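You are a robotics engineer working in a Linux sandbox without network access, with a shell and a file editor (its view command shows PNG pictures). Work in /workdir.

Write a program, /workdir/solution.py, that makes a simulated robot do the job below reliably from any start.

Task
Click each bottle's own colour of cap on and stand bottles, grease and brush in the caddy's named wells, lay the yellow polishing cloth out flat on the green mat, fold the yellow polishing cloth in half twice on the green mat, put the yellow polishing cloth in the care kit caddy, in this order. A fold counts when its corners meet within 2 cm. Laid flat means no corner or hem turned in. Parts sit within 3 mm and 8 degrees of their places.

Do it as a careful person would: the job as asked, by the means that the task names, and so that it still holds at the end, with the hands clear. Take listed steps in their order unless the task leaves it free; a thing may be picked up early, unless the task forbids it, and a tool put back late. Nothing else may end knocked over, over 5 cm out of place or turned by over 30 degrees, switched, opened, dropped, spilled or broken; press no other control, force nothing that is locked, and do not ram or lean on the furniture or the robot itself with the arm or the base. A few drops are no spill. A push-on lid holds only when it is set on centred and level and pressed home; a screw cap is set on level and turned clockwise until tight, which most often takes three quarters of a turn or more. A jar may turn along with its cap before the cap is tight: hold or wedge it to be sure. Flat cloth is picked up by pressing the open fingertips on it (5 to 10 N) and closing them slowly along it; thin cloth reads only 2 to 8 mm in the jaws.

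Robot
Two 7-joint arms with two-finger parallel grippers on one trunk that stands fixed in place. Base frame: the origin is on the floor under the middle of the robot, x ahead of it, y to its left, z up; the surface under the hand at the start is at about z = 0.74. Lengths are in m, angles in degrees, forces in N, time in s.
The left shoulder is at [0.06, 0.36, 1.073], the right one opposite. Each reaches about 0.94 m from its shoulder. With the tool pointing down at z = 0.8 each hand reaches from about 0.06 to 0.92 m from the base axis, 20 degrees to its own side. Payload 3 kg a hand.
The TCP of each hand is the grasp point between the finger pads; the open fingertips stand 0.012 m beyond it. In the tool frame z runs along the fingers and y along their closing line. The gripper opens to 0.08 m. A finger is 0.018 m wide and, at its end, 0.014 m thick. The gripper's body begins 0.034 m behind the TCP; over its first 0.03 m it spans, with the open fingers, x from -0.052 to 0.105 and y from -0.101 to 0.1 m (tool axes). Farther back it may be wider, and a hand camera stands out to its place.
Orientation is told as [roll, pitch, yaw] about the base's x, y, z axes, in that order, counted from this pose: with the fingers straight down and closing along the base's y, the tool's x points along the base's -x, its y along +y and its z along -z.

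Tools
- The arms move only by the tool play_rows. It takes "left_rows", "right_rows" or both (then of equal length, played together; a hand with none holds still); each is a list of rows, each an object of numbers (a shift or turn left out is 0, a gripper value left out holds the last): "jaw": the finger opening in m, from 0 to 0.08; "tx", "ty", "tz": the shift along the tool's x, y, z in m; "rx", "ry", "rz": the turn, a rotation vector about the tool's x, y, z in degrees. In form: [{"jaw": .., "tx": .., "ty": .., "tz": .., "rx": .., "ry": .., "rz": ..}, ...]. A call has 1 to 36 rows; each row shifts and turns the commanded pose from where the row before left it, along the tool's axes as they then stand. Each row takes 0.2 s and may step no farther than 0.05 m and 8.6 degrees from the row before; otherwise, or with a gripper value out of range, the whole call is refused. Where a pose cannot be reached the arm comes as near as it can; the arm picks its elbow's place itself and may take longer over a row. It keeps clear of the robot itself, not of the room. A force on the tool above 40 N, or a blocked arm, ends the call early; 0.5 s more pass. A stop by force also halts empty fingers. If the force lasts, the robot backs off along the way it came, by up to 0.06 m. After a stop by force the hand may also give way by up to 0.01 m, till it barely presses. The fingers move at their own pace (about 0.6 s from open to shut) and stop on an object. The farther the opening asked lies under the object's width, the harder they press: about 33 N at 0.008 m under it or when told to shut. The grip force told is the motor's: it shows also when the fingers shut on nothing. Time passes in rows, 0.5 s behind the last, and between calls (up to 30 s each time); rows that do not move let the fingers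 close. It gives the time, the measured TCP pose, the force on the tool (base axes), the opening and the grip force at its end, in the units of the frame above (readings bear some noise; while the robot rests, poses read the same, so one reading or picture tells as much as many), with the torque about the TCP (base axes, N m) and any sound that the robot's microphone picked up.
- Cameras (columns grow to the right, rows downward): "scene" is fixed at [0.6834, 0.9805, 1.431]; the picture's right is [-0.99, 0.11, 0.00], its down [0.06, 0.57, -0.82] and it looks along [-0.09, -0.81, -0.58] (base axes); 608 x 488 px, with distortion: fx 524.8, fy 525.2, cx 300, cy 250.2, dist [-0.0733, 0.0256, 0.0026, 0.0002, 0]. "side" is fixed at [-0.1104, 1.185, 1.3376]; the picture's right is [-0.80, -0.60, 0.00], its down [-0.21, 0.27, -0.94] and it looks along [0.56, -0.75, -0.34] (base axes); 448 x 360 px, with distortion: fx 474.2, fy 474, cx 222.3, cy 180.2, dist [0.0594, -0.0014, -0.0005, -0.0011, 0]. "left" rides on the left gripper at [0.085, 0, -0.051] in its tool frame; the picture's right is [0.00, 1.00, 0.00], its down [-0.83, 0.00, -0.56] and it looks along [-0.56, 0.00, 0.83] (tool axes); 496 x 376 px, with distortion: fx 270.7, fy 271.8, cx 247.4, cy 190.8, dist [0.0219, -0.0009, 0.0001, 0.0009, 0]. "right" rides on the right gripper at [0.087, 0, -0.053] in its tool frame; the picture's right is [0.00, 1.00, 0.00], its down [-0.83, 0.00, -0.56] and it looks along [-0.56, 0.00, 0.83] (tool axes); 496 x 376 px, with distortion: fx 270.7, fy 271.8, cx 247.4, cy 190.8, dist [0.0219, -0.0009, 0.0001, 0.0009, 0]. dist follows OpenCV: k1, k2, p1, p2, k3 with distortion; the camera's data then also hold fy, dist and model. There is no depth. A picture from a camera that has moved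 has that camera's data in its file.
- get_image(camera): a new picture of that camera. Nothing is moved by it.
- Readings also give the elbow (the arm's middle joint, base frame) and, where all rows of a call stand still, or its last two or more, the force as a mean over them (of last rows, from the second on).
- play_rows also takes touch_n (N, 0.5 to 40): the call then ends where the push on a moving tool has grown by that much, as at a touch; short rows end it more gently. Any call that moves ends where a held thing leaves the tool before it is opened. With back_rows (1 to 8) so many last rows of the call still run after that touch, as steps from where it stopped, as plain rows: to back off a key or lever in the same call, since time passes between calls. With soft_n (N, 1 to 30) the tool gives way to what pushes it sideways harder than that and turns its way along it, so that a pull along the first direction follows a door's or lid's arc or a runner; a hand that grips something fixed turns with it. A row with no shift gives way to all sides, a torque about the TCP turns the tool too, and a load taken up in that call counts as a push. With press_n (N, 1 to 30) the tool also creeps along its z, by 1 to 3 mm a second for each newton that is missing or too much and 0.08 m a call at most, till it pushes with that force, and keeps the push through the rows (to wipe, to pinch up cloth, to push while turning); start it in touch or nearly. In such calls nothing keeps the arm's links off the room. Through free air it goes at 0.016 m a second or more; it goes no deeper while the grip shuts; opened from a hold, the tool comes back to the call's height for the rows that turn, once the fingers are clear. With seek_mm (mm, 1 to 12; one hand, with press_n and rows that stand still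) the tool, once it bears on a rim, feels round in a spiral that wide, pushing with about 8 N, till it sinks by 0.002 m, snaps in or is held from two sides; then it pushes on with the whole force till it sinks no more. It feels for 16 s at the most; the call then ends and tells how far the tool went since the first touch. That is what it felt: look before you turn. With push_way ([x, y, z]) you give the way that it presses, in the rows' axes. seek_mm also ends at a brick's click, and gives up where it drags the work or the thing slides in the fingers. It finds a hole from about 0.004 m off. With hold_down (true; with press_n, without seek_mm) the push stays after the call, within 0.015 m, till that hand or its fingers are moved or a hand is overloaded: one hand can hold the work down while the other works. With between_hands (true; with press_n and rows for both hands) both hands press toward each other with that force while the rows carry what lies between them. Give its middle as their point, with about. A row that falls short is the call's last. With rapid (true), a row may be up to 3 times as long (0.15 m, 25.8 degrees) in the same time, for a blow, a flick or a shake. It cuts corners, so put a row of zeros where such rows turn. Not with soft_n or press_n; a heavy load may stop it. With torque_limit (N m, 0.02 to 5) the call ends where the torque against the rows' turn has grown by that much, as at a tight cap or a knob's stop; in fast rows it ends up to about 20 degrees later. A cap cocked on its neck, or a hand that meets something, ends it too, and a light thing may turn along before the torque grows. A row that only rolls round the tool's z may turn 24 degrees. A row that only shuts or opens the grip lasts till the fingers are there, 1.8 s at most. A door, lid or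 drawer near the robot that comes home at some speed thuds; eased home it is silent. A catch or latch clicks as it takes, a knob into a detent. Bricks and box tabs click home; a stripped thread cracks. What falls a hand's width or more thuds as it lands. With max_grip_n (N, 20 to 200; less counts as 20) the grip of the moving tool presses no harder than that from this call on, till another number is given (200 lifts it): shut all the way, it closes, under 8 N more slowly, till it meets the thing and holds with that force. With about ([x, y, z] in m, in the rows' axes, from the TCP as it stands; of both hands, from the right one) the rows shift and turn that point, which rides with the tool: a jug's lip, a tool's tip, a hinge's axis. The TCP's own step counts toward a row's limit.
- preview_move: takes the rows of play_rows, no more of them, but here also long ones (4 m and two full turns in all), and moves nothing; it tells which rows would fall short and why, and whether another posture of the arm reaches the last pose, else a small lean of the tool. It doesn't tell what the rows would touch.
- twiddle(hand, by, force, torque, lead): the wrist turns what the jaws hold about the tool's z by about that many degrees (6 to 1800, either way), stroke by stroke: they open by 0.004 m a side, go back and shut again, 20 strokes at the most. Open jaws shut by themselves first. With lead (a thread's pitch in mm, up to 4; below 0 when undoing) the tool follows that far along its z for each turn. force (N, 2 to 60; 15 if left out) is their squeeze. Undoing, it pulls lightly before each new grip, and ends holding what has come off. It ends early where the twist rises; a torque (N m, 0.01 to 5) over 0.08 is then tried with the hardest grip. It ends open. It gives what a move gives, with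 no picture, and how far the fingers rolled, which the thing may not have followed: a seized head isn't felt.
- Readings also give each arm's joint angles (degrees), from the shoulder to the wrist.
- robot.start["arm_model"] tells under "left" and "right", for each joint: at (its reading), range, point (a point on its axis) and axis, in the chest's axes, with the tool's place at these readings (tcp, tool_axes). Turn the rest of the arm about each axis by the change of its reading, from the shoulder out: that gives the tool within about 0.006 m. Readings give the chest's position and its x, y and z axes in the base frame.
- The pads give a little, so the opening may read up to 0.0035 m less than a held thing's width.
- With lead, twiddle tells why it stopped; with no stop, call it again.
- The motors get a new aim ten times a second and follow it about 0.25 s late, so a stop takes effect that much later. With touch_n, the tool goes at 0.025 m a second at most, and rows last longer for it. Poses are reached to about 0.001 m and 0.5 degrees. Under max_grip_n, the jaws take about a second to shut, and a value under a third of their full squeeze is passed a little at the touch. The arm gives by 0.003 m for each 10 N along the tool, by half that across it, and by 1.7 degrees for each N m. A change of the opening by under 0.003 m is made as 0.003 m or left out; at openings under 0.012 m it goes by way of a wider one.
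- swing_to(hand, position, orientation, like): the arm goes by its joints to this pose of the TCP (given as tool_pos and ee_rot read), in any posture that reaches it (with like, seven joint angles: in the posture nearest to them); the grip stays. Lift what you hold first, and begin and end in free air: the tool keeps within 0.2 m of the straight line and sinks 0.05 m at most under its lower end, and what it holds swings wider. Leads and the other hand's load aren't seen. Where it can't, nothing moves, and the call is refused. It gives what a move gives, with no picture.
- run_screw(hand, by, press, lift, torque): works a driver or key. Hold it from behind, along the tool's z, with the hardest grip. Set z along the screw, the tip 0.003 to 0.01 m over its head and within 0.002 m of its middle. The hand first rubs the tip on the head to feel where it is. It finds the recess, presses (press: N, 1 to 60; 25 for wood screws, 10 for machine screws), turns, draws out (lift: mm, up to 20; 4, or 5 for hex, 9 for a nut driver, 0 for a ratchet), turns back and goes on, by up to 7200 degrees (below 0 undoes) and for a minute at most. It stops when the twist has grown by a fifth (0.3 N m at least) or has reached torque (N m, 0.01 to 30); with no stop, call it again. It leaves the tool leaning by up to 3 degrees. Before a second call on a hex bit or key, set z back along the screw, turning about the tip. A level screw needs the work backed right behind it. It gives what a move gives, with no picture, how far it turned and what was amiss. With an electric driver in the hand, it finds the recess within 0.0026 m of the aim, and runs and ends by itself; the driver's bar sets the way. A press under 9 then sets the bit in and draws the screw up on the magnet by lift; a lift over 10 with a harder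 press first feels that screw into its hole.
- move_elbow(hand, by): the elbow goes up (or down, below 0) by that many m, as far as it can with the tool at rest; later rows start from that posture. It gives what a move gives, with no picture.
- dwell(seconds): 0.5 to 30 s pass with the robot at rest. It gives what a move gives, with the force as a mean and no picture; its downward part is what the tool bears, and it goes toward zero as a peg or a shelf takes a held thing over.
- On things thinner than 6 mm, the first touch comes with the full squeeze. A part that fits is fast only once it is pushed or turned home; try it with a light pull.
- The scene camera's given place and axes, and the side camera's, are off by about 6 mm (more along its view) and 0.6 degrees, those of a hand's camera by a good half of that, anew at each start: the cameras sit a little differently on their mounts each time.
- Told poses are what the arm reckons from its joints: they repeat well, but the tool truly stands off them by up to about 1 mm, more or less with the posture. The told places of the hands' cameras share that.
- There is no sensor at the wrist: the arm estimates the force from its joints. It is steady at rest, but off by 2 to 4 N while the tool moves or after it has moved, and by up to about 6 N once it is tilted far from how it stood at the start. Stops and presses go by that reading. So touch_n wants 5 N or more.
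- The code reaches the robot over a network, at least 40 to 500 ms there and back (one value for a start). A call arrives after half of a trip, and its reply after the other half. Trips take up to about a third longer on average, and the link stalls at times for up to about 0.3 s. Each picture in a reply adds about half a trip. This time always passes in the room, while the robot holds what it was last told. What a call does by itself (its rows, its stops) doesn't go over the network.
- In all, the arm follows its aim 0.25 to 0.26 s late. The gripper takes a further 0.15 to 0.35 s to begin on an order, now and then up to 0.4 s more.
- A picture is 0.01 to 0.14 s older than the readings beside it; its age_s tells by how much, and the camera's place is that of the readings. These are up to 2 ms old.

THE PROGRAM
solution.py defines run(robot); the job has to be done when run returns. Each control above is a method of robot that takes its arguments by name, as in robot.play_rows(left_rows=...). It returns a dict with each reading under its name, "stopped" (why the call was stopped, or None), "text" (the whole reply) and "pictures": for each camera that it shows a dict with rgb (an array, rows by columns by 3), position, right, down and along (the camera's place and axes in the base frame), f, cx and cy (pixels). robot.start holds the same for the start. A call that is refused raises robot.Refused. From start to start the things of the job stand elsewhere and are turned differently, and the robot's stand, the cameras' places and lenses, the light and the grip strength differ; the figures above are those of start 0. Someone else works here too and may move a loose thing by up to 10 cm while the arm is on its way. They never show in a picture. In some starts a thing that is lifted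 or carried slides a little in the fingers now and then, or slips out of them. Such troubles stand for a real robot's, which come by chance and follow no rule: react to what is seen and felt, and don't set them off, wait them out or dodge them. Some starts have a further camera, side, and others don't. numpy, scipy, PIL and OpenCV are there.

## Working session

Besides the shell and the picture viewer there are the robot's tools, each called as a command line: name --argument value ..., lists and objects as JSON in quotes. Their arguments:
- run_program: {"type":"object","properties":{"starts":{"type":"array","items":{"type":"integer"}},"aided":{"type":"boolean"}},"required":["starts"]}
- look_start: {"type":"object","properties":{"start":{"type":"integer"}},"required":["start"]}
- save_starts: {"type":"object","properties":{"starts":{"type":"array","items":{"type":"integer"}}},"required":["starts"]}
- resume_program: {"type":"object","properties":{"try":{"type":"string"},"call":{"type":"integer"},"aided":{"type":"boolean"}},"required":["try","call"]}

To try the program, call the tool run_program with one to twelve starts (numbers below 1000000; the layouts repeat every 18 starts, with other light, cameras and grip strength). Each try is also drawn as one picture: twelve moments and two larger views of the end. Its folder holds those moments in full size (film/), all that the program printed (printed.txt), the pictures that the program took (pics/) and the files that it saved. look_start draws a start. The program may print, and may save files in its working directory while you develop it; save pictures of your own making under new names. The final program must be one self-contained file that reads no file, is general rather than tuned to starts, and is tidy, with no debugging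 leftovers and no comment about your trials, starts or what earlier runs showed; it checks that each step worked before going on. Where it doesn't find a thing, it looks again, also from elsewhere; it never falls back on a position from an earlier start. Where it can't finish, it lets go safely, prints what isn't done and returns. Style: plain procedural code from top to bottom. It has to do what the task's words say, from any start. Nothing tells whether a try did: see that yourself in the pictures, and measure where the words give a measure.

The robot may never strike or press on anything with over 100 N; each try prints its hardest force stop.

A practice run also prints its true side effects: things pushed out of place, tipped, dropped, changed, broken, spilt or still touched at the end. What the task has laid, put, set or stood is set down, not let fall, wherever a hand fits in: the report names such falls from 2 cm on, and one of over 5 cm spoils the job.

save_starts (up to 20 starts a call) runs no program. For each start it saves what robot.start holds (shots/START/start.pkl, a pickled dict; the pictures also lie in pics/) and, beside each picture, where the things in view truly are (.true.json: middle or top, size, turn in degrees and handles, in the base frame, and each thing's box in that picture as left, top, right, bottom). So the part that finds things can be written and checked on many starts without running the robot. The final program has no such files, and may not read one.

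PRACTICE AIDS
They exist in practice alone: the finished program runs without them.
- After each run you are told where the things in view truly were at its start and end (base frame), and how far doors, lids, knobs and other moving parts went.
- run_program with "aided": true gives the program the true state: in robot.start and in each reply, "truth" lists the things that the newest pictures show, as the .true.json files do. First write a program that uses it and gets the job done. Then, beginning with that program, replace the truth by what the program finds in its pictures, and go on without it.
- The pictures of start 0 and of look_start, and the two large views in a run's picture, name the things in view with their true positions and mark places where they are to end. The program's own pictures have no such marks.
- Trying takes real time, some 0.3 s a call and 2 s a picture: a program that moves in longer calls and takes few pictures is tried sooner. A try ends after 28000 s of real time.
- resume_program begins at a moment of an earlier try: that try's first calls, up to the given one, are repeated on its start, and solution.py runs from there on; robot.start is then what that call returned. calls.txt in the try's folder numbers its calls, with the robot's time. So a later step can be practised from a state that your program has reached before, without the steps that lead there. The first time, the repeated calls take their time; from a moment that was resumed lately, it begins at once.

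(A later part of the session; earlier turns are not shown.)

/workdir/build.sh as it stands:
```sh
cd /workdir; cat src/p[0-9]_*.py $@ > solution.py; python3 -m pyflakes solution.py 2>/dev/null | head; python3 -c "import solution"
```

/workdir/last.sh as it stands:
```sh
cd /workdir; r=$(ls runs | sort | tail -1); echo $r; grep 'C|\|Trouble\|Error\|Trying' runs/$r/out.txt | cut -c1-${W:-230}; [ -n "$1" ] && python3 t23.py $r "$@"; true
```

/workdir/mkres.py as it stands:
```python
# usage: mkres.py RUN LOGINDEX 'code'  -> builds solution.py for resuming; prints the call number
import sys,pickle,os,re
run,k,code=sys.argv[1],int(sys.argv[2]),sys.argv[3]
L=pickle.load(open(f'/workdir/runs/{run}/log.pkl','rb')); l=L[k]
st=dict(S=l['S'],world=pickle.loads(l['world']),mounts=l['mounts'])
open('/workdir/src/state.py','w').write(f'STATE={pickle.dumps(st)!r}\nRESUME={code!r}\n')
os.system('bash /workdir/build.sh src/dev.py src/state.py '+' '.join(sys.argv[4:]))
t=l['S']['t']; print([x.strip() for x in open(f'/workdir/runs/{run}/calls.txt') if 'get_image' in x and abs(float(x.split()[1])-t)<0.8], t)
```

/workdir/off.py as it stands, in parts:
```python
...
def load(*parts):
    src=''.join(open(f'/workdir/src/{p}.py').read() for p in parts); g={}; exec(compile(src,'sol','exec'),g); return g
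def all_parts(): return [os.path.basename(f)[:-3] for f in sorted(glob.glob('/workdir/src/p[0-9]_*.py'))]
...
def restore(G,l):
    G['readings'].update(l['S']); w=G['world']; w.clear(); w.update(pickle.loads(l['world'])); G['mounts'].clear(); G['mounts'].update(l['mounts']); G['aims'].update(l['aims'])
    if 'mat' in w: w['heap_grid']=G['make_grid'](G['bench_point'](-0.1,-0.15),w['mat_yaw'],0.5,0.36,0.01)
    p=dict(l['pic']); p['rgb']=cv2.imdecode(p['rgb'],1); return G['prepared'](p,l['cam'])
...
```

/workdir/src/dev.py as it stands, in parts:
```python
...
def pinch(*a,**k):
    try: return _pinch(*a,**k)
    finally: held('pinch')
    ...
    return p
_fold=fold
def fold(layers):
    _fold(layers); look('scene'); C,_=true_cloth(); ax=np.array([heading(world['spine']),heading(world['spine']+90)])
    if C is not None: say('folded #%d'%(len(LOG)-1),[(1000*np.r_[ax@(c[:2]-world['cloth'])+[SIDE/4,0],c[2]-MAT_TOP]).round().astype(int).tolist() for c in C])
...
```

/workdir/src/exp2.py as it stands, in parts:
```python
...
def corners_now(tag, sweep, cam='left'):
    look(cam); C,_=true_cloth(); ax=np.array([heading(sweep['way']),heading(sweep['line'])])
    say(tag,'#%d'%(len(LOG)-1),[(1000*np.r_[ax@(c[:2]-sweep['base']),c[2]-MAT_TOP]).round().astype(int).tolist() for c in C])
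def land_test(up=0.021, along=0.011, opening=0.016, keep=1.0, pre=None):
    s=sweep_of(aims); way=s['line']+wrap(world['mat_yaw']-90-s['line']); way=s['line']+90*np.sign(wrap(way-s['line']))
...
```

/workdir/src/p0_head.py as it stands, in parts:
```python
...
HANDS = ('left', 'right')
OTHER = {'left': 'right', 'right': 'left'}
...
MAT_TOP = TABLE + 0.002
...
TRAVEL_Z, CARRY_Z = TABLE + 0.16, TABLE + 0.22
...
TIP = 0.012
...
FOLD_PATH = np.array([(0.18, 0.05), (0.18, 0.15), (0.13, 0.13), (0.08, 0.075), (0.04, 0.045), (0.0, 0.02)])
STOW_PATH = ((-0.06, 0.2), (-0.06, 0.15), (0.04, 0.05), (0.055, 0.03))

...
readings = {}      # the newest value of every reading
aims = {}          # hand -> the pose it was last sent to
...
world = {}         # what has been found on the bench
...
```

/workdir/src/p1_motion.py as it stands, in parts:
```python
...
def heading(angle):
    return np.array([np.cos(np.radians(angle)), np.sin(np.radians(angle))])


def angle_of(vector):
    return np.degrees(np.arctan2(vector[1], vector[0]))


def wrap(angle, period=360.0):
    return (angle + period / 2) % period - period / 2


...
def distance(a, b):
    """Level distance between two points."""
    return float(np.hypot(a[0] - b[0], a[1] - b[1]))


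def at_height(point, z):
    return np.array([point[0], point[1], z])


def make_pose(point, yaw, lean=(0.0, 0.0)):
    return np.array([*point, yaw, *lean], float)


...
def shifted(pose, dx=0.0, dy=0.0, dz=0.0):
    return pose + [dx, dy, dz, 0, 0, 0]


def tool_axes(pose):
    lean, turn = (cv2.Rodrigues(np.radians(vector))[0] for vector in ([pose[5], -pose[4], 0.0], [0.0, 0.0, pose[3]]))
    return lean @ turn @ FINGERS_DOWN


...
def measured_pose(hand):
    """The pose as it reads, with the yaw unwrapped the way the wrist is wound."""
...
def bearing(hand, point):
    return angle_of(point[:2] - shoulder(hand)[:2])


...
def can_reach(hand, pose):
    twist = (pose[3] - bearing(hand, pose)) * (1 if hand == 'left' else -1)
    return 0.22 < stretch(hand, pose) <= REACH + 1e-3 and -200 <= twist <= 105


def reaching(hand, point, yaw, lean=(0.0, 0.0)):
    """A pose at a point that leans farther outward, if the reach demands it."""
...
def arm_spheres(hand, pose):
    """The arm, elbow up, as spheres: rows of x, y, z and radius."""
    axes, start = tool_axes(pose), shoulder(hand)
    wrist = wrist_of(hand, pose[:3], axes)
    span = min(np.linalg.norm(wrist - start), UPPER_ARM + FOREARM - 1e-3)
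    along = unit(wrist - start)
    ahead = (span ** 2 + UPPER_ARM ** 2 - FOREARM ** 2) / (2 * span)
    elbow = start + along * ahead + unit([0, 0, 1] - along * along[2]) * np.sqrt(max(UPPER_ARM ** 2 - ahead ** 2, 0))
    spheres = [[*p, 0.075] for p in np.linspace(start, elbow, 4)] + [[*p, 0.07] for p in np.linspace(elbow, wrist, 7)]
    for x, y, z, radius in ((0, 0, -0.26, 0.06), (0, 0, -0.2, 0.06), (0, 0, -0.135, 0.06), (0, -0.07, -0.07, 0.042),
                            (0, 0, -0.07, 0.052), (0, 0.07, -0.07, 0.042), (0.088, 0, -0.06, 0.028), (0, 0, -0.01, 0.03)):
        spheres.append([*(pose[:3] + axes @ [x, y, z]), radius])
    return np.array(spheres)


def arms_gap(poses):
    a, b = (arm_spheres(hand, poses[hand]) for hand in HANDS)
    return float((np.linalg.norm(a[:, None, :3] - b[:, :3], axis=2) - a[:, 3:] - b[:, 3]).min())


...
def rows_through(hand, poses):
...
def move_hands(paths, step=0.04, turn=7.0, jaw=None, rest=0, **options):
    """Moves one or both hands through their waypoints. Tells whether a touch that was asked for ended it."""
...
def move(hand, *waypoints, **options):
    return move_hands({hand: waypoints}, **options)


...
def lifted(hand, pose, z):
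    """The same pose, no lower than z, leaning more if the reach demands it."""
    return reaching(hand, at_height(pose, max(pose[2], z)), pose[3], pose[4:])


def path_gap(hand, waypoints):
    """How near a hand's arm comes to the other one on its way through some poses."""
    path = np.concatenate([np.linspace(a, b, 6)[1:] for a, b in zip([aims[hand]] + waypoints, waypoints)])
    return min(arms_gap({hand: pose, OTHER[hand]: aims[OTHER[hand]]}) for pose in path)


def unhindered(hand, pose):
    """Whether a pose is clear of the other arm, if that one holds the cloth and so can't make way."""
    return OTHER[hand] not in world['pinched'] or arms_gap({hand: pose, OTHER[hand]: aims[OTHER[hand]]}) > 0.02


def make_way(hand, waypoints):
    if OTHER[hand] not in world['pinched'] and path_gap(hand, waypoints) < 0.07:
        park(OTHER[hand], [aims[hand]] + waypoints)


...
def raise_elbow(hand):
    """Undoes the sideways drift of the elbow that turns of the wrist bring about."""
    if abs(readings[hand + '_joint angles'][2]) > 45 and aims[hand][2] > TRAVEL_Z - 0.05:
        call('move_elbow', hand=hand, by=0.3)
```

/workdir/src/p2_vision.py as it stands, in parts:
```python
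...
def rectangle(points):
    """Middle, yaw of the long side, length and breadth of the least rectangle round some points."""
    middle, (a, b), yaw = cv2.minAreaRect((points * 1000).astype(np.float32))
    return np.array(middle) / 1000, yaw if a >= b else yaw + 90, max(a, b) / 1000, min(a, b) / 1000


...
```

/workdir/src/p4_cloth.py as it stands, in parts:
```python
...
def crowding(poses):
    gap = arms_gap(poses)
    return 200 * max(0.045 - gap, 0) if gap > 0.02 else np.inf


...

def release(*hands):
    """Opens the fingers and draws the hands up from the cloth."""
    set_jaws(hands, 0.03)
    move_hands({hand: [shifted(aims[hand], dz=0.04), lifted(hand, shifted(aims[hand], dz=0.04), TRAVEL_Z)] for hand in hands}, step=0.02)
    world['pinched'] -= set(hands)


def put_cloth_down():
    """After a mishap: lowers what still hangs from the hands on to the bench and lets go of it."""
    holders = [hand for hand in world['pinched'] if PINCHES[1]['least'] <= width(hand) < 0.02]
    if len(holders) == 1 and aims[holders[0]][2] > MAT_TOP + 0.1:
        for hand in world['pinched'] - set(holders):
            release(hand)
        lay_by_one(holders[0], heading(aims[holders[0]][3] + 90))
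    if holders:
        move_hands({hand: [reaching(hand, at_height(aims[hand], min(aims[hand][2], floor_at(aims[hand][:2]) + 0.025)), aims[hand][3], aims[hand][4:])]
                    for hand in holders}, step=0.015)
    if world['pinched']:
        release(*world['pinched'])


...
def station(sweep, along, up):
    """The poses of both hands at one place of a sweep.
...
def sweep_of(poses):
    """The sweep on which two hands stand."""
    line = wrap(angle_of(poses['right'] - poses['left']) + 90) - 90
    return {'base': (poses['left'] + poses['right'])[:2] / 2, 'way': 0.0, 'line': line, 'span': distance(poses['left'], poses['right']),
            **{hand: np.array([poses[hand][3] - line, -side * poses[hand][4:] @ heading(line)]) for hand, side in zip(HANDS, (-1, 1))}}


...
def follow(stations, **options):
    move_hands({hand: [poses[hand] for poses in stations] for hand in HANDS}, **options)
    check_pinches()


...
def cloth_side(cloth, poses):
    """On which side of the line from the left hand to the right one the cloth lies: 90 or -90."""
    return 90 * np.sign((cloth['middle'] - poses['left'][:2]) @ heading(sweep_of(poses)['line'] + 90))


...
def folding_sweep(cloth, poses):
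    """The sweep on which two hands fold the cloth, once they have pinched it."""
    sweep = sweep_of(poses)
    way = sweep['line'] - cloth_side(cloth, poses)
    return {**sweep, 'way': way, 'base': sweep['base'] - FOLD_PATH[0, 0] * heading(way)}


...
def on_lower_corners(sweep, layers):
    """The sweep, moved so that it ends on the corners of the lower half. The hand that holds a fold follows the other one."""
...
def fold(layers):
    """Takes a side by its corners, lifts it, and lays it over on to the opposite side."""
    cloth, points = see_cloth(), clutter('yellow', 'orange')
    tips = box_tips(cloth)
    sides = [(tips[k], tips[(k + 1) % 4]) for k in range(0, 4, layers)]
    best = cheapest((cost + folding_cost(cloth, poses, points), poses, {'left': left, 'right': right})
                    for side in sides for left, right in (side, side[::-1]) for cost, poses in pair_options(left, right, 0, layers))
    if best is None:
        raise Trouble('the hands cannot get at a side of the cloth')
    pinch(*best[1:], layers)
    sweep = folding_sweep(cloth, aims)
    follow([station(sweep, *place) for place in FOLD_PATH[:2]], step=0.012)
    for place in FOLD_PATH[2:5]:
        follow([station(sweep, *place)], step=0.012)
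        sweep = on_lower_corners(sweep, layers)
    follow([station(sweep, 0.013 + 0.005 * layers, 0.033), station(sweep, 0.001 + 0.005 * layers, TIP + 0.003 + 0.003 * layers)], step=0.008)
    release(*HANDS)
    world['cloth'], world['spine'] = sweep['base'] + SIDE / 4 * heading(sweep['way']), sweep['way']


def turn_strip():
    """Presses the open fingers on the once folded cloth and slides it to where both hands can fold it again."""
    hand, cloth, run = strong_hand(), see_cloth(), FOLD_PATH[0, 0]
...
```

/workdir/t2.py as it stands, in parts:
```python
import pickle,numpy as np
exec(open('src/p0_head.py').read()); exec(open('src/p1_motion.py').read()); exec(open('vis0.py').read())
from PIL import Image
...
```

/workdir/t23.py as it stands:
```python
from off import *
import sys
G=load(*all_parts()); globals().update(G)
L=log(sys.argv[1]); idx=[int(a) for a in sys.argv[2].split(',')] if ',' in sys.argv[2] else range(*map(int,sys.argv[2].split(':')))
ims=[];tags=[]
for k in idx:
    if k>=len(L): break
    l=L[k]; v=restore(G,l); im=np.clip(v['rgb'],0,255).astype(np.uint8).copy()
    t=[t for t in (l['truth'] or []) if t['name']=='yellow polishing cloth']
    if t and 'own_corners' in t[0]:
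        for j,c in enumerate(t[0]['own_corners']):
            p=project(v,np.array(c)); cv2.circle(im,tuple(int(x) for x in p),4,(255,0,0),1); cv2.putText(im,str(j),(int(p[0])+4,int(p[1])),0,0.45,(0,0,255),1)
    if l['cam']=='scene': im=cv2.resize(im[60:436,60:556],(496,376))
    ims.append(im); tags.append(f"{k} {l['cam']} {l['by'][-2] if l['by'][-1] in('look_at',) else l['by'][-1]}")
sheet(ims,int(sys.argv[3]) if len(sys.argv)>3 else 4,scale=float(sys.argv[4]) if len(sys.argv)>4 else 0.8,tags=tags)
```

run_program --starts '[1,4]'

```text
start 1: the program ran to its end; ended at 32 s after 130 calls; force stops 0; side effects: none; picture: runs/041_start1/film.png
truly, at the start (base frame, m): oil bottle middle [0.608, 0.11, 0.784], turned -133.0 degrees; wash bottle middle [0.654, 0.0, 0.789], turned 94.0 degrees; grease tub middle [0.544, 0.149, 0.759], turned -122.0 degrees; chain brush middle [0.477, 0.229, 0.758], turned -60.0 degrees; bottle cap middle [0.408, 0.288, 0.75], turned -146.0 degrees; bottle cap middle [0.438, 0.323, 0.75], turned 42.0 degrees; yellow polishing cloth middle [0.632, -0.114, 0.755], its own corners [[0.617, -0.138, 0.741], [0.556, -0.068, 0.741], [0.617, -0.172, 0.759], [0.7, -0.228, 0.741]], 28% lying open; green mat top [0.709, 0.38, 0.742], turned 135.0 degrees; care kit caddy top [0.377, 0.121, 0.744], turned -135.0 degrees; care kit caddy middle [0.408, 0.09, 0.751], turned -135.0 degrees; orange t-shirt middle [0.799, 0.089, 0.762], its own corners (two of the hem, then the upper outer ends) [[0.818, 0.141, 0.743], [0.8, 0.082, 0.742], [0.732, 0.11, 0.741], [0.911, 0.039, 0.741]], the middle of its top edge [0.792, 0.032, 0.742], 22% lying open
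truly, at the end (base frame, m): oil bottle middle [0.608, 0.11, 0.784], turned -133.0 degrees; wash bottle middle [0.654, 0.0, 0.789], turned 94.0 degrees; grease tub middle [0.544, 0.149, 0.759], turned -122.0 degrees; chain brush middle [0.477, 0.229, 0.758], turned -60.0 degrees; bottle cap middle [0.408, 0.288, 0.75], turned -146.0 degrees; bottle cap middle [0.438, 0.323, 0.75], turned 42.0 degrees; yellow polishing cloth middle [0.632, -0.114, 0.755], its own corners [[0.617, -0.138, 0.741], [0.556, -0.068, 0.741], [0.617, -0.172, 0.759], [0.7, -0.228, 0.741]], 28% lying open; green mat top [0.709, 0.38, 0.742], turned 135.0 degrees; care kit caddy top [0.377, 0.121, 0.744], turned -135.0 degrees; care kit caddy middle [0.408, 0.09, 0.751], turned -135.0 degrees; orange t-shirt middle [0.799, 0.089, 0.762], its own corners (two of the hem, then the upper outer ends) [[0.818, 0.141, 0.743], [0.8, 0.082, 0.742], [0.732, 0.11, 0.741], [0.911, 0.039, 0.741]], the middle of its top edge [0.792, 0.032, 0.742], 22% lying open
every row is in reach

start 4: the program ran to its end; ended at 12 s after 130 calls; force stops 0; side effects: none; picture: runs/041_start4/film.png
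truly, at the start (base frame, m): oil bottle middle [0.797, -0.101, 0.784], turned -41.0 degrees; wash bottle middle [0.719, 0.009, 0.789], turned 12.0 degrees; grease tub middle [0.65, 0.063, 0.759], turned -115.0 degrees; chain brush middle [0.55, 0.169, 0.758], turned -133.0 degrees; bottle cap middle [0.602, 0.113, 0.75], turned -6.0 degrees; bottle cap middle [0.472, 0.238, 0.75], turned 24.0 degrees; yellow polishing cloth middle [0.673, -0.162, 0.756], its own corners [[0.66, -0.191, 0.741], [0.603, -0.105, 0.741], [0.601, -0.195, 0.776], [0.763, -0.276, 0.744]], 27% lying open; green mat top [0.78, 0.309, 0.742], turned 135.0 degrees; care kit caddy top [0.448, 0.05, 0.744], turned -135.0 degrees; care kit caddy middle [0.479, 0.019, 0.751], turned -135.0 degrees; orange t-shirt middle [0.87, 0.019, 0.762], its own corners (two of the hem, then the upper outer ends) [[0.889, 0.071, 0.743], [0.871, 0.012, 0.742], [0.803, 0.039, 0.741], [0.982, -0.032, 0.741]], the middle of its top edge [0.862, -0.038, 0.742], 22% lying open
truly, at the end (base frame, m): oil bottle middle [0.797, -0.101, 0.784], turned -41.0 degrees; wash bottle middle [0.719, 0.009, 0.789], turned 12.0 degrees; grease tub middle [0.65, 0.063, 0.759], turned -115.0 degrees; chain brush middle [0.55, 0.169, 0.758], turned -133.0 degrees; bottle cap middle [0.602, 0.113, 0.75], turned -6.0 degrees; bottle cap middle [0.472, 0.238, 0.75], turned 24.0 degrees; yellow polishing cloth middle [0.673, -0.162, 0.756], its own corners [[0.66, -0.191, 0.741], [0.603, -0.105, 0.741], [0.601, -0.195, 0.776], [0.763, -0.276, 0.744]], 27% lying open; green mat top [0.78, 0.309, 0.742], turned 135.0 degrees; care kit caddy top [0.448, 0.05, 0.744], turned -135.0 degrees; care kit caddy middle [0.479, 0.019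, 0.751], turned -135.0 degrees; orange t-shirt middle [0.87, 0.019, 0.762], its own corners (two of the hem, then the upper outer ends) [[0.889, 0.071, 0.743], [0.871, 0.012, 0.742], [0.803, 0.039, 0.741], [0.982, -0.032, 0.741]], the middle of its top edge [0.862, -0.038, 0.742], 22% lying open
left hand would fall short: row 28 (row 28: the arm would meet the other arm; short by 0.004 m and 0.0 degrees; another posture of the arm reaches the last pose)
```

```bash
cd /workdir && cat > t30.py <<'E'
from off import *
import re,collections
G=load(*all_parts()); globals().update(G)
D=[]
for r in ('041_start1','041_start4'):
    out,S,w=pickle.load(open(f'runs/{r}/prev.pkl','rb')); readings.update(S); world.update(w)
    for sweep,up,sts,text in out:
        m=[int(k) for k in re.findall(r'row (\d+): the arm would meet the other',text)]
        other=[t for t in re.findall(r'row \d+: ([^;]*);',text) if 'other arm' not in t]
        k=min(m)-3 if m else None
        D.append((sweep,up,sts,k,other,text))
if __name__=='__main__':
    print(collections.Counter((d[3] is None, d[3] is not None and d[3]<1, tuple(set(d[4]))) for d in D))
    names=['u']*4+['f%d'%k for k in range(7)]+['w26','w20','w13','h-','h0','h+','cam','tip']
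    rows=[]
    for sweep,up,sts,k,other,text in D:
        if other or (k is not None and k<1): continue
        P=sts[-1 if k is None else k]; a,b=(arm_spheres(h,P[h]) for h in HANDS)
        M=np.linalg.norm(a[:,None,:3]-b[:,:3],axis=2)-a[:,3:]-b[:,3]; i,j=np.unravel_index(M.argmin(),M.shape)
        rows.append((k is None,names[i]+'/'+names[j],M.min()))
    for key in sorted(set(r[:2] for r in rows)):
        v=np.array([r[2] for r in rows if r[:2]==key])*1000; print(key,len(v),np.percentile(v,[0,25,50,75,100]).round())
E
python3 t30.py
```

```text
Counter({(True, False, ()): 235, (False, False, ()): 25})
(False, 'cam/h0') 1 [-61. -61. -61. -61. -61.]
(False, 'h0/cam') 1 [-33. -33. -33. -33. -33.]
(False, 'h0/h0') 18 [-45. -42. -29.   9.  25.]
(False, 'w13/w13') 4 [-30.  -4.   9.  15.  19.]
(False, 'w20/f5') 1 [22. 22. 22. 22. 22.]
(True, 'cam/h0') 2 [-58. -57. -55. -54. -53.]
(True, 'h0/cam') 4 [-60. -59. -55. -51. -49.]
(True, 'h0/h0') 158 [-57. -45. -38. -31. -24.]
(True, 'tip/tip') 22 [-22. -22. -22. -21. -18.]
(True, 'w13/w13') 41 [-86. -76. -74. -62. -57.]
(True, 'w20/f6') 1 [-56. -56. -56. -56. -56.]
(True, 'w20/w20') 1 [-93. -93. -93. -93. -93.]
(True, 'w26/w26') 6 [-90. -90. -90. -90. -90.]
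```

```bash
cd /workdir && cat > src/exp3.py <<'E'

def run(r):
    global robot
    robot = r
    readings.update(robot.start); aims.update({hand: measured_pose(hand) for hand in HANDS})
    world.update(shoulders={hand: np.array(robot.start['arm_model'][hand]['point'][0]) for hand in HANDS}, pinched=set())
    rng = np.random.default_rng(int(abs(readings['left_tool_pos'][0]) * 1e4)); out = []
    import pickle
    still = 'left' if rng.random() < 0.5 else 'right'; mover = OTHER[still]; side = 1 if mover == 'right' else -1
    move(mover, make_pose([0.3, -0.4 * side, 1.1], 0))
    for n in range(9):
        while True:
            base = np.array([rng.uniform(0.42, 0.68), rng.uniform(0.0, 0.35)])
            natural = angle_of(sum(heading(bearing(hand, base)) for hand in HANDS)) - 90
            sweep = dict(base=base, way=0.0, line=natural + rng.uniform(-60, 60), span=0.0, left=(0, 0), right=(180, 0))
            sweep[still] = (sweep[still][0], rng.choice([6, 12, 18, 24]))
            pose = station(sweep, 0, 0.19)[still]
            if can_reach(still, pose): break
        try: move(still, pose); raise_elbow(still)
        except Trouble: continue
        for m in range(16):
            line = sweep['line'] + rng.uniform(-8, 8); lean = rng.choice([0, 6, 12, 18, 24, 30]); flip = 180 * (rng.random() < 0.15)
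            sts = [{still: pose, mover: reaching(mover, at_height(base + side * s * heading(line), pose[2]), line + (sweep[mover][0] + flip) % 360, -side * lean * heading(line))}
                   for s in np.r_[0.3, 0.26, 0.23, np.arange(0.2, 0.02, -0.006)]]
            if not all(can_reach(mover, sts[k][mover]) for k in (0, -1)): continue
            mid = [aims[mover] + (sts[0][mover] - aims[mover]) * f for f in (0.33, 0.66)]
            try: text = robot.preview_move(**{mover + '_rows': rows_through(mover, mid + [p[mover] for p in sts])})['text']
            except robot.Refused as e: text = 'refused ' + str(e)
            out.append((dict(sweep, still=still, joints=readings[still + '_joint angles'], elbow=readings[still + '_elbow']), 0.19, sts, text))
    pickle.dump((out, dict(readings, pictures=None, truth=None), world), open('prev.pkl', 'wb'))
    print(still, len(out))
E
bash build.sh src/exp3.py
```

```text
(no output)
```

run_program --starts '[1,4,7]' --aided true

```text
start 1: the program ran to its end; ended at 46 s after 105 calls; force stops 0; side effects: none; picture: runs/042_start1/film.png
truly, at the start (base frame, m): oil bottle middle [0.608, 0.11, 0.784], turned -133.0 degrees; wash bottle middle [0.654, 0.0, 0.789], turned 94.0 degrees; grease tub middle [0.544, 0.149, 0.759], turned -122.0 degrees; chain brush middle [0.477, 0.229, 0.758], turned -60.0 degrees; bottle cap middle [0.408, 0.288, 0.75], turned -146.0 degrees; bottle cap middle [0.438, 0.323, 0.75], turned 42.0 degrees; yellow polishing cloth middle [0.632, -0.114, 0.755], its own corners [[0.617, -0.138, 0.741], [0.556, -0.068, 0.741], [0.617, -0.172, 0.759], [0.7, -0.228, 0.741]], 28% lying open; green mat top [0.709, 0.38, 0.742], turned 135.0 degrees; care kit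 caddy top [0.377, 0.121, 0.744], turned -135.0 degrees; care kit caddy middle [0.408, 0.09, 0.751], turned -135.0 degrees; orange t-shirt middle [0.799, 0.089, 0.762], its own corners (two of the hem, then the upper outer ends) [[0.818, 0.141, 0.743], [0.8, 0.082, 0.742], [0.732, 0.11, 0.741], [0.911, 0.039, 0.741]], the middle of its top edge [0.792, 0.032, 0.742], 22% lying open
truly, at the end (base frame, m): oil bottle middle [0.608, 0.11, 0.784], turned -133.0 degrees; wash bottle middle [0.654, 0.0, 0.789], turned 94.0 degrees; grease tub middle [0.544, 0.149, 0.759], turned -122.0 degrees; chain brush middle [0.477, 0.229, 0.758], turned -60.0 degrees; bottle cap middle [0.408, 0.288, 0.75], turned -146.0 degrees; bottle cap middle [0.438, 0.323, 0.75], turned 42.0 degrees; yellow polishing cloth middle [0.632, -0.114, 0.755], its own corners [[0.617, -0.138, 0.741], [0.556, -0.068, 0.741], [0.617, -0.172, 0.759], [0.7, -0.228, 0.741]], 28% lying open; green mat top [0.709, 0.38, 0.742], turned 135.0 degrees; care kit caddy top [0.377, 0.121, 0.744], turned -135.0 degrees; orange t-shirt middle [0.799, 0.089, 0.762], its own corners (two of the hem, then the upper outer ends) [[0.818, 0.141, 0.743], [0.8, 0.082, 0.742], [0.732, 0.11, 0.741], [0.911, 0.039, 0.741]], the middle of its top edge [0.792, 0.032, 0.742], 22% lying open; care kit caddy middle [0.408, 0.09, 0.751], turned -135.0 degrees
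right 94

start 4: the program ran to its end; ended at 34 s after 123 calls; force stops 0; side effects: none; picture: runs/042_start4/film.png
truly, at the start (base frame, m): oil bottle middle [0.797, -0.101, 0.784], turned -41.0 degrees; wash bottle middle [0.719, 0.009, 0.789], turned 12.0 degrees; grease tub middle [0.65, 0.063, 0.759], turned -115.0 degrees; chain brush middle [0.55, 0.169, 0.758], turned -133.0 degrees; bottle cap middle [0.602, 0.113, 0.75], turned -6.0 degrees; bottle cap middle [0.472, 0.238, 0.75], turned 24.0 degrees; yellow polishing cloth middle [0.673, -0.162, 0.756], its own corners [[0.66, -0.191, 0.741], [0.603, -0.105, 0.741], [0.601, -0.195, 0.776], [0.763, -0.276, 0.744]], 27% lying open; green mat top [0.78, 0.309, 0.742], turned 135.0 degrees; care kit caddy top [0.448, 0.05, 0.744], turned -135.0 degrees; care kit caddy middle [0.479, 0.019, 0.751], turned -135.0 degrees; orange t-shirt middle [0.87, 0.019, 0.762], its own corners (two of the hem, then the upper outer ends) [[0.889, 0.071, 0.743], [0.871, 0.012, 0.742], [0.803, 0.039, 0.741], [0.982, -0.032, 0.741]], the middle of its top edge [0.862, -0.038, 0.742], 22% lying open
truly, at the end (base frame, m): oil bottle middle [0.797, -0.101, 0.784], turned -41.0 degrees; wash bottle middle [0.719, 0.009, 0.789], turned 12.0 degrees; grease tub middle [0.65, 0.063, 0.759], turned -115.0 degrees; chain brush middle [0.55, 0.169, 0.758], turned -133.0 degrees; bottle cap middle [0.602, 0.113, 0.75], turned -6.0 degrees; bottle cap middle [0.472, 0.238, 0.75], turned 24.0 degrees; yellow polishing cloth middle [0.673, -0.162, 0.756], its own corners [[0.66, -0.191, 0.741], [0.603, -0.105, 0.741], [0.601, -0.195, 0.776], [0.763, -0.276, 0.744]], 27% lying open; green mat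 top [0.78, 0.309, 0.742], turned 135.0 degrees; care kit caddy top [0.448, 0.05, 0.744], turned -135.0 degrees; care kit caddy middle [0.479, 0.019, 0.751], turned -135.0 degrees; orange t-shirt middle [0.87, 0.019, 0.762], its own corners (two of the hem, then the upper outer ends) [[0.889, 0.071, 0.743], [0.871, 0.012, 0.742], [0.803, 0.039, 0.741], [0.982, -0.032, 0.741]], the middle of its top edge [0.862, -0.038, 0.742], 22% lying open
left 113

start 7: the program ran to its end; ended at 37 s after 107 calls; force stops 0; side effects: none; picture: runs/042_start7/film.png
truly, at the start (base frame, m): oil bottle middle [0.652, 0.134, 0.784], turned 133.0 degrees; wash bottle middle [0.695, 0.043, 0.789], turned 23.0 degrees; grease tub middle [0.584, 0.177, 0.759], turned -141.0 degrees; chain brush middle [0.506, 0.232, 0.758], turned -135.0 degrees; bottle cap middle [0.546, 0.283, 0.75], turned -92.0 degrees; bottle cap middle [0.485, 0.319, 0.75], turned -60.0 degrees; yellow polishing cloth middle [0.647, -0.129, 0.755], its own corners [[0.639, -0.154, 0.741], [0.584, -0.071, 0.741], [0.601, -0.197, 0.752], [0.744, -0.243, 0.741]], 30% lying open; green mat top [0.744, 0.415, 0.742], turned 135.0 degrees; care kit caddy top [0.413, 0.156, 0.744], turned -135.0 degrees; care kit caddy middle [0.443, 0.125, 0.751], turned -135.0 degrees; orange t-shirt middle [0.834, 0.125, 0.762], its own corners (two of the hem, then the upper outer ends) [[0.854, 0.177, 0.743], [0.836, 0.118, 0.742], [0.768, 0.145, 0.741], [0.947, 0.074, 0.741]], the middle of its top edge [0.827, 0.068, 0.742], 22% lying open
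truly, at the end (base frame, m): oil bottle middle [0.652, 0.134, 0.784], turned 133.0 degrees; wash bottle middle [0.695, 0.043, 0.789], turned 23.0 degrees; grease tub middle [0.584, 0.177, 0.759], turned -141.0 degrees; chain brush middle [0.506, 0.232, 0.758], turned -135.0 degrees; bottle cap middle [0.546, 0.283, 0.75], turned -92.0 degrees; bottle cap middle [0.485, 0.319, 0.75], turned -60.0 degrees; yellow polishing cloth middle [0.647, -0.129, 0.755], its own corners [[0.639, -0.154, 0.741], [0.584, -0.071, 0.741], [0.601, -0.197, 0.752], [0.744, -0.243, 0.741]], 30% lying open; green mat top [0.744, 0.415, 0.742], turned 135.0 degrees; care kit caddy top [0.413, 0.156, 0.744], turned -135.0 degrees; care kit caddy middle [0.443, 0.125, 0.751], turned -135.0 degrees; orange t-shirt middle [0.834, 0.125, 0.762], its own corners (two of the hem, then the upper outer ends) [[0.854, 0.177, 0.743], [0.836, 0.118, 0.742], [0.768, 0.145, 0.741], [0.947, 0.074, 0.741]], the middle of its top edge [0.827, 0.068, 0.742], 22% lying open
left 97
```

```bash
cd /workdir && sed -i "s/for r in ('041_start1','041_start4')/for r in ('042_start1','042_start4','042_start7')/" t30.py && python3 t30.py
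```

```text
Counter({(False, False, ()): 186, (True, False, ()): 118})
(False, 'cam/h0') 1 [-58. -58. -58. -58. -58.]
(False, 'f6/w20') 3 [53. 53. 54. 55. 56.]
(False, 'h0/cam') 7 [-74. -55. -52. -51. -25.]
(False, 'h0/h0') 157 [-55. -44.  -9.  17.  58.]
(False, 'tip/tip') 8 [-32. -26. -26. -20. -20.]
(False, 'w13/w13') 10 [-42. -36.  -5.  29.  42.]
(True, 'cam/h0') 5 [-52. -52. -52. -51. -49.]
(True, 'cam/w13') 2 [-48. -48. -48. -48. -48.]
(True, 'h0/cam') 2 [-52. -52. -52. -52. -52.]
(True, 'h0/h0') 66 [-48. -41. -41. -34. -34.]
(True, 'tip/tip') 42 [-32. -32. -32. -31. -31.]
(True, 'w13/cam') 1 [-52. -52. -52. -52. -52.]
```

```bash
cd /workdir && cat > t31.py <<'E'
exec(open('t30.py').read().split("if __name__")[0])
from scipy.optimize import minimize
def pts(hand,pose):
    ax=tool_axes(pose); s=arm_spheres(hand,pose); wrist=s[10,:3]; elbow=s[4,:3]
    return np.array([elbow+(wrist-elbow)*f for f in (0.5,0.7,0.85,1.0)]+[pose[:3]+ax[:,2]*z for z in (-0.26,-0.207,-0.16,-0.11)])
X=[];Y=[]
for sweep,up,sts,k,other,text in D:
    for j,P in enumerate(sts):
        if k is not None and j>k: break
        if k is not None and j==k and k<4: continue
        if k is None and j<len(sts)-1: continue
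        if k is not None and j<k-1: continue
        a,b=(pts(h,P[h]) for h in HANDS); X.append(np.linalg.norm(a[:,None]-b,axis=2)); Y.append(j==k)
X=np.array(X);Y=np.array(Y)
def gap(r): return (X-r[:,None]-r).min(axis=(1,2))
def loss(r):
    g=gap(r); return np.sum(np.log1p((np.where(Y,np.maximum(g,0),np.maximum(-g,0))/0.005)**2))
best=min((minimize(loss,np.random.uniform(0.03,0.09,8),method='Powell') for _ in range(25)),key=lambda r:r.fun)
print(best.x.round(3),best.fun); g=gap(best.x)*1000
print('fail',np.percentile(g[Y],[0,5,25,50,75,95,100]).round(),'ok',np.percentile(g[~Y],[0,5,25,50,75,95,100]).round())
M=(X-best.x[:,None]-best.x)[Y].reshape(Y.sum(),-1).argmin(axis=1); print(collections.Counter(zip(M//8,M%8)).most_common(8))
print([d[5][:200] for d in D if d[3] is not None][:3])
E
python3 t31.py
```

```text
[ 0.19   0.154 -4.053 -1.999 -2.814  0.055 -4.125 -0.634] 378.3570237042909
fail [-51. -45.  -8.   0.  14.  22.  28.] ok [-49. -35.  -3.   6.  20.  35.  59.]
[((np.int64(0), np.int64(1)), 66), ((np.int64(0), np.int64(0)), 63), ((np.int64(5), np.int64(5)), 18), ((np.int64(1), np.int64(0)), 16), ((np.int64(1), np.int64(5)), 12), ((np.int64(1), np.int64(1)), 9), ((np.int64(5), np.int64(1)), 2)]
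['left hand would fall short: row 36 (row 36: the arm would meet the other arm; short by 0.007 m and 0.0 degrees; no clear posture reaches the last pose from here; it does with the tool turned by [-5.0,', 'left hand would fall short: row 36 (row 36: the arm would meet the other arm; short by 0.004 m and 0.0 degrees; no clear posture reaches the last pose from here; it does with the tool turned by [-6.0,', 'left hand would fall short: row 31, 32, 33, 34, 35, 36 (row 31: the arm would meet the other arm; short by 0.008 m and 0.0 degrees; no clear posture reaches the last pose from here; it does with the t']
```

```bash
cd /workdir && cat > t32.py <<'E'
exec(open('t30.py').read().split("if __name__")[0])
spans=np.r_[0.3, 0.26, 0.23, np.arange(0.2, 0.02, -0.006)]
last=None;n=0
for sweep,up,sts,k,other,text in D:
    still=sweep['still']; mv=OTHER[still]; natural=angle_of(sum(heading(bearing(h,sweep['base'])) for h in HANDS))-90
    if last is None or distance(last,sweep['base'])>0:
        last=sweep['base']; n+=1; print(); print(still[0],last.round(2),'line-nat %.0f lean %.0f'%(sweep['line']-natural,np.linalg.norm(sts[0][still][4:])),'j3 %.0f'%sweep['joints'][2],end=' | '); seen=set()
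    P=sts[-1 if k is None else k]; lean=round(np.linalg.norm(P[mv][4:]))
    if abs(wrap(P[mv][3]-P[still][3]))>90 and lean not in seen:
        seen.add(lean); print('%d°:%s'%(lean,'-' if k is None else '%.0f(%.0f)'%(1000*spans[k],1000*arms_gap(P))),end=' ')
E
python3 t32.py
```

```text
r [0.55 0.2 ] line-nat -28 lean 24 j3 24 | 12°:- 30°:- 0°:20(-55) 24°:- 18°:- 
r [0.56 0.24] line-nat 15 lean 12 j3 29 | 18°:- 12°:20(-55) 0°:50(-42) 24°:- 30°:- 6°:38(-44) 
r [0.6 0.1] line-nat 59 lean 24 j3 39 | 0°:92(17) 
r [0.65 0.2 ] line-nat 52 lean 14 j3 33 | 6°:44(-41) 0°:62(-36) 
r [0.46 0.34] line-nat -49 lean 12 j3 21 | 0°:56(-36) 24°:- 30°:- 12°:20(-55) 6°:38(-44) 18°:- 
r [0.45 0.11] line-nat -7 lean 18 j3 41 | 12°:- 18°:- 24°:- 6°:20(-55) 0°:38(-44) 30°:- 
r [0.6  0.04] line-nat 9 lean 18 j3 30 | 30°:- 12°:- 0°:38(-44) 18°:- 6°:20(-55) 24°:- 
r [0.61 0.06] line-nat -19 lean 24 j3 26 | 24°:- 30°:- 12°:- 6°:- 18°:- 0°:20(-55) 
l [0.43 0.17] line-nat 39 lean 18 j3 6 | 24°:- 18°:- 6°:20(-55) 30°:- 0°:38(-44) 12°:- 
l [0.65 0.33] line-nat -34 lean 18 j3 -13 | 6°:116(41) 35°:- 34°:- 0°:134(52) 25°:44(-9) 16°:80(16) 7°:110(36) 11°:98(28) 2°:128(48) 
l [0.44 0.28] line-nat 10 lean 24 j3 -7 | 30°:- 24°:20(-32) 12°:50(-11) 18°:44(-10) 6°:74(6) 
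l [0.65 0.01] line-nat -42 lean 12 j3 2 | 6°:122(40) 18°:62(-6) 24°:56(-5) 12°:80(5) 30°:- 
l [0.57 0.18] line-nat -37 lean 12 j3 -1 | 18°:80(12) 24°:44(-17) 0°:128(36) 12°:86(11) 30°:20(-34) 
l [0.54 0.2 ] line-nat -45 lean 18 j3 -1 | 24°:32(-22) 30°:- 0°:140(58) 18°:68(7) 12°:92(24) 
l [0.59 0.04] line-nat 58 lean 24 j3 -7 | 24°:- 6°:32(-36) 18°:- 30°:- 12°:- 0°:38(-37) 
l [0.63 0.1 ] line-nat -32 lean 18 j3 17 | 12°:56(-12) 24°:- 30°:- 18°:32(-29) 0°:104(22) 
l [0.43 0.05] line-nat -8 lean 18 j3 11 | 24°:- 18°:- 30°:- 0°:38(-44) 12°:- 
l [0.64 0.18] line-nat 31 lean 12 j3 -6 | 30°:20(-34) 24°:44(-17) 2°:122(30) 9°:122(26) 18°:56(-12) 8°:122(27) 6°:98(16) 
l [0.47 0.2 ] line-nat -53 lean 18 j3 2 | 18°:68(7) 6°:110(35) 24°:50(-4) 12°:92(24) 
l [0.49 0.25] line-nat -30 lean 12 j3 1 | 12°:86(11) 30°:- 6°:92(10) 18°:44(-24) 
l [0.64 0.3 ] line-nat -47 lean 12 j3 -2 | 30°:38(-16) 24°:62(1) 12°:116(41) 0°:158(53) 6°:140(54) 18°:92(24) 
l [0.47 0.04] line-nat 37 lean 18 j3 9 | 6°:26(-49) 0°:38(-44) 24°:- 18°:- 12°:- 30°:- 
l [0.62 0.25] line-nat 2 lean 18 j3 -3 | 18°:68(7) 12°:80(12) 6°:104(29) 30°:32(-20) 7°:104(29) 24°:44(-10) 
```

```bash
cd /workdir && cat > t33.py <<'E'
exec(open('t30.py').read().split("if __name__")[0])
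spans=np.r_[0.3, 0.26, 0.23, np.arange(0.2, 0.02, -0.006)]
names=['u']*4+['f%d'%k for k in range(7)]+['w26','w20','w13']
def ag(P,n=13):
    a,b=(arm_spheres(h,P[h])[:n] for h in HANDS); M=np.linalg.norm(a[:,None,:3]-b[:,:3],axis=2)-a[:,3:]-b[:,3]; i,j=np.unravel_index(M.argmin(),M.shape); return M.min(),names[i]+'/'+names[j]
last=None
for sweep,up,sts,k,other,text in D:
    if last is None or distance(last,sweep['base'])>0:
        last=sweep['base']; print(); print(sweep['still'][0],last.round(2),'j3 %.0f'%sweep['joints'][2],end=' | '); n=0
    if k is not None and n<6 and spans[k]>0.03: n+=1; g,w=ag(sts[k]); print('%.0f:%s'%(1000*g,w),end=' ')
L=log('040_start1'); restore(G,L[0]); C=pickle.load(open('/workdir/runs/040_start1/calls.pkl','rb')); print(); print(ag(C[-1]['aims']),ag(C[-2]['aims']))
E
python3 t33.py
```

```text
r [0.55 0.2 ] j3 24 | 
r [0.56 0.24] j3 29 | -28:w20/w20 -20:w20/w20 -28:w20/w20 -19:w20/w20 
r [0.6 0.1] j3 39 | 30:w20/f6 30:w20/f6 
r [0.65 0.2 ] j3 33 | -19:w20/w20 -23:w20/w20 -20:w20/w20 
r [0.46 0.34] j3 21 | -28:f6/w20 -28:f6/w20 -28:f6/w20 -25:f6/w20 -25:f6/w20 -31:f6/w20 
r [0.45 0.11] j3 41 | -20:w20/w20 -20:w20/w20 
r [0.6  0.04] j3 30 | -20:w20/w20 
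r [0.61 0.06] j3 26 | 1:w20/w20 
l [0.43 0.17] j3 6 | -20:w20/w20 -20:w20/w20 -20:w20/w20 -20:w20/w20 -20:w20/w20 -20:w20/w20 
l [0.65 0.33] j3 -13 | 67:f6/w20 68:f6/w20 58:f6/w20 65:f6/w20 68:f6/w20 64:f6/w20 
l [0.44 0.28] j3 -7 | 53:w20/w20 67:w20/w20 57:w20/w20 51:w20/w20 
l [0.65 0.01] j3 2 | 54:f6/w20 45:w20/w20 50:f6/w20 50:f6/w20 43:w20/w20 50:f6/w20 
l [0.57 0.18] j3 -1 | 61:f6/w20 47:w20/w20 55:f6/w20 50:w20/w20 53:w20/w20 49:w20/w20 
l [0.54 0.2 ] j3 -1 | 53:f6/w20 51:f6/w20 64:f6/w20 58:f6/w20 54:f6/w20 54:f6/w20 
l [0.59 0.04] j3 -7 | -8:w20/f6 8:w20/f6 -14:w20/f6 
l [0.63 0.1 ] j3 17 | 39:w20/w20 36:w20/w20 46:w20/w20 40:w20/w20 33:w20/w20 46:w20/w20 
l [0.43 0.05] j3 11 | -20:w20/w20 -20:w20/w20 -20:w20/w20 -20:w20/w20 
l [0.64 0.18] j3 -6 | 47:w20/w20 43:w20/w20 38:w20/w20 49:w20/w20 42:w20/w20 42:w20/w20 
l [0.47 0.2 ] j3 2 | 52:f6/w20 57:f6/w20 49:f6/w20 53:f6/w20 54:f6/w20 58:f6/w20 
l [0.49 0.25] j3 1 | 49:w20/w20 34:w20/w20 43:w20/w20 41:w20/w20 27:w20/w20 27:w20/w20 
l [0.64 0.3 ] j3 -2 | 51:f6/w20 51:f6/w20 57:f6/w20 53:f6/w20 54:f6/w20 55:f6/w20 
l [0.47 0.04] j3 9 | -20:w20/w20 -20:w20/w20 -20:w20/w20 
l [0.62 0.25] j3 -3 | 72:w20/w20 63:w20/w20 67:w20/w20 65:w20/w20 74:w20/w20 75:w20/w20 
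(np.float64(0.025413643322459017), 'f6/w20') (np.float64(0.024979525800619573), 'f6/w20')
```

```bash
cd /workdir && python3 - <<'E'
p='src/p1_motion.py'; s=open(p).read()
s=s.replace('''    """The arm, elbow up, as spheres: rows of x, y, z and radius."""''','''    """The arm, elbow up, with the room that the robot keeps round it, as spheres: rows of x, y, z and radius."""''')
s=s.replace("[[*p, 0.075] for p in np.linspace(start, elbow, 4)] + [[*p, 0.07] for p in","[[*p, 0.085] for p in np.linspace(start, elbow, 4)] + [[*p, 0.085] for p in")
s=s.replace("((0, 0, -0.26, 0.06), (0, 0, -0.2, 0.06), (0, 0, -0.135, 0.06)","((0, 0, -0.26, 0.075), (0, 0, -0.2, 0.075), (0, 0, -0.135, 0.06)")
s=s.replace("OTHER[hand]: aims[OTHER[hand]]}) > 0.02","OTHER[hand]: aims[OTHER[hand]]}) > 0.012")
s=s.replace("path_gap(hand, waypoints) < 0.07","path_gap(hand, waypoints) < 0.05")
open(p,'w').write(s)
p='src/p4_cloth.py'; s=open(p).read()
s=s.replace("return 200 * max(0.045 - gap, 0) if gap > 0.02 else np.inf","return 200 * max(0.033 - gap, 0) if gap > CROWD else np.inf")
a=s.index("def release"); b=s.index("def put_cloth_down")
s=s[:a]+'''def release(*hands, forward=(0.0, 0.0)):
    """Opens the fingers and draws the hands back. Going forward meanwhile keeps the rear finger from dragging the cloth."""
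    opened = {hand: shifted(aims[hand], *0.008 * np.array(forward)) for hand in hands}
    move_hands({hand: [pose] for hand, pose in opened.items()}, jaw=0.018, rest=2)
    clear = {hand: shifted(pose, *-0.05 * tool_axes(pose)[:, 2]) for hand, pose in opened.items()}
    move_hands({hand: [pose, lifted(hand, pose, TRAVEL_Z)] for hand, pose in clear.items()}, step=0.015)
    world['pinched'] -= set(hands)


'''+s[b:]
s=s.replace('''    sweep = sweep_of(poses)
    way = sweep['line'] - cloth_side(cloth, poses)
    return {**sweep, 'way': way, 'base'""'''[:-2],'''    sweep = sweep_of(poses)
    line = sweep['line'] + wrap(rectangle(cloth['outline'])[1] - sweep['line'], 90)
    way = line - cloth_side(cloth, poses)
    return {**sweep, 'line': line, 'way': way, 'base\'''')
s=s.replace('''    pinch(*best[1:], layers)
    sweep = folding_sweep(cloth, aims)
    follow([station(sweep, *place) for place in FOLD_PATH[:2]], step=0.012)
    for place in FOLD_PATH[2:5]:
        follow([station(sweep, *place)], step=0.012)
        sweep = on_lower_corners(sweep, layers)
    follow([station(sweep, 0.013 + 0.005 * layers, 0.033), station(sweep, 0.001 + 0.005 * layers, TIP + 0.003 + 0.003 * layers)], step=0.008)
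    release(*HANDS)
''','''    pinch(*best[1:], layers)
    lay_over(folding_sweep(cloth, aims), layers)


def lay_over(sweep, layers):
    follow([station(sweep, *place) for place in FOLD_PATH[:-4]], step=0.012)
    for place in FOLD_PATH[-4:-1]:
        follow([station(sweep, *place)], step=0.012)
        sweep = on_lower_corners(sweep, layers)
    along, up = LANDING[layers]
    follow([station(sweep, along + 0.012, up + 0.012), station(sweep, along, up)], step=0.008)
    release(*HANDS, forward=-heading(sweep['way']))
''')
open(p,'w').write(s)
p='src/p0_head.py'; s=open(p).read()
s=s.replace("STOW_PATH =","LANDING = {1: (0.006, 0.018), 2: (0.011, 0.021)}\nCROWD = 0.01\nSTOW_PATH =")
open(p,'w').write(s)
p='src/dev.py'; s=open(p).read()
s=s.replace("""_fold=fold
def fold(layers):
    _fold(layers); look""","""_fold=lay_over
def lay_over(sweep,layers):
    _fold(sweep,layers); look""")
s=s.replace("c[2]-MAT_TOP]).round().astype(int).tolist() for c in C])\n","c[2]-MAT_TOP]).round().astype(int).tolist() for c in C],'gaps',[round(1000*float(np.linalg.norm(a-b))) for a,b in itertools.combinations(C,2)])\n")
open(p,'w').write(s)
E
grep -n "'line': line, 'way': way" src/p4_cloth.py
cat >> src/exp2.py <<'E'
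def held_sweep(way_bench, turn=0.0):
    s=sweep_of(aims); line=s['line']+turn; way=line+90*np.sign(wrap(world['mat_yaw']+way_bench-line))
    s={**s,'line':line,'way':way,'base':s['base']-FOLD_PATH[0,0]*heading(way)}
    s['left'][1]=24; s['right'][1]=24
    return s
E
python3 mkres.py 039_start1 3 "FOLD_PATH=np.array([(0.18,0.05),(0.15,0.14),(0.06,0.24),(0.16,0.14),(0.13,0.125),(0.08,0.075),(0.04,0.045),(0,0.02)]); globals().update(FOLD_PATH=FOLD_PATH); lay_over(held_sweep(-90,-4),2); see_cloth(0.3)" src/exp2.py
```

```text
348:    return {**sweep, 'line': line, 'way': way, 'base': sweep['base'] - FOLD_PATH[0, 0] * heading(way)}
['393 873.9 s get_image'] 873.7
```

resume_program --try "039_start1" --call 393 --aided true

```text
start 1: the program ran to its end; ended at 905 s after 14 calls; force stops 0; side effects: none; picture: runs/043_start1/film.png
truly, at the start (base frame, m): oil bottle middle [0.608, 0.11, 0.784], turned -133.0 degrees; wash bottle middle [0.654, 0.0, 0.789], turned 94.0 degrees; grease tub middle [0.544, 0.149, 0.759], turned -122.0 degrees; chain brush middle [0.477, 0.229, 0.758], turned -60.0 degrees; bottle cap middle [0.408, 0.288, 0.75], turned -146.0 degrees; bottle cap middle [0.438, 0.323, 0.75], turned 42.0 degrees; yellow polishing cloth middle [0.632, -0.114, 0.755], its own corners [[0.617, -0.138, 0.741], [0.556, -0.068, 0.741], [0.617, -0.172, 0.759], [0.7, -0.228, 0.741]], 28% lying open; green mat top [0.709, 0.38, 0.742], turned 135.0 degrees; care kit caddy top [0.377, 0.121, 0.744], turned -135.0 degrees; care kit caddy middle [0.408, 0.09, 0.751], turned -135.0 degrees; orange t-shirt middle [0.799, 0.089, 0.762], its own corners (two of the hem, then the upper outer ends) [[0.818, 0.141, 0.743], [0.8,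 0.082, 0.742], [0.732, 0.11, 0.741], [0.911, 0.039, 0.741]], the middle of its top edge [0.792, 0.032, 0.742], 22% lying open
truly, at the end (base frame, m): oil bottle middle [0.524, 0.071, 0.788], turned -133.0 degrees; wash bottle middle [0.493, 0.039, 0.793], turned 104.0 degrees; grease tub middle [0.46, 0.007, 0.763], turned -92.0 degrees; chain brush middle [0.429, -0.026, 0.762], turned -135.0 degrees; bottle cap middle [0.524, 0.071, 0.826], turned -167.0 degrees; bottle cap middle [0.493, 0.039, 0.836], turned 12.0 degrees; yellow polishing cloth middle [0.597, 0.314, 0.749], its own corners [[0.604, 0.405, 0.745], [0.593, 0.4, 0.744], [0.591, 0.408, 0.758], [0.606, 0.398, 0.755]], 26% lying open; green mat top [0.709, 0.38, 0.742], turned 135.0 degrees; care kit caddy top [0.377, 0.121, 0.744], turned -135.0 degrees; orange t-shirt middle [0.799, 0.089, 0.762], its own corners (two of the hem, then the upper outer ends) [[0.818, 0.141, 0.743], [0.8, 0.082, 0.742], [0.732, 0.11, 0.741], [0.911, 0.039, 0.741]], the middle of its top edge [0.792, 0.032, 0.742], 22% lying open; care kit caddy middle [0.408, 0.09, 0.751], turned -135.0 degrees
```

```bash
cd /workdir && bash last.sh 0:8 4 0.75
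```

```text
043_start1
C| lower left #0 shift [ 4. 18.] true-seen [[-7.0, 9.0, 10.0], [-10.0, 1.0, 9.0]]
C| lower left #1 shift [-13.  13.] true-seen [[6.0, 7.0, 10.0], [4.0, -1.0, 9.0]]
C| lower left #2 shift [ 3. 11.] true-seen [[2.0, 8.0, 10.0], [-1.0, -2.0, 8.0]]
C| folded #3 [[-10, 67, 3], [-14, 55, 2], [-21, 59, 16], [-4, 63, 13]] gaps [12, 19, 12, 16, 17, 18]
C| see #4 t905 open 0.26 area 0.28 box 0.157x0.146 gaps [12, 19, 12, 16, 17, 18] corners q0.80:- q0.56:- q0.35:2@7 q0.53:-
```

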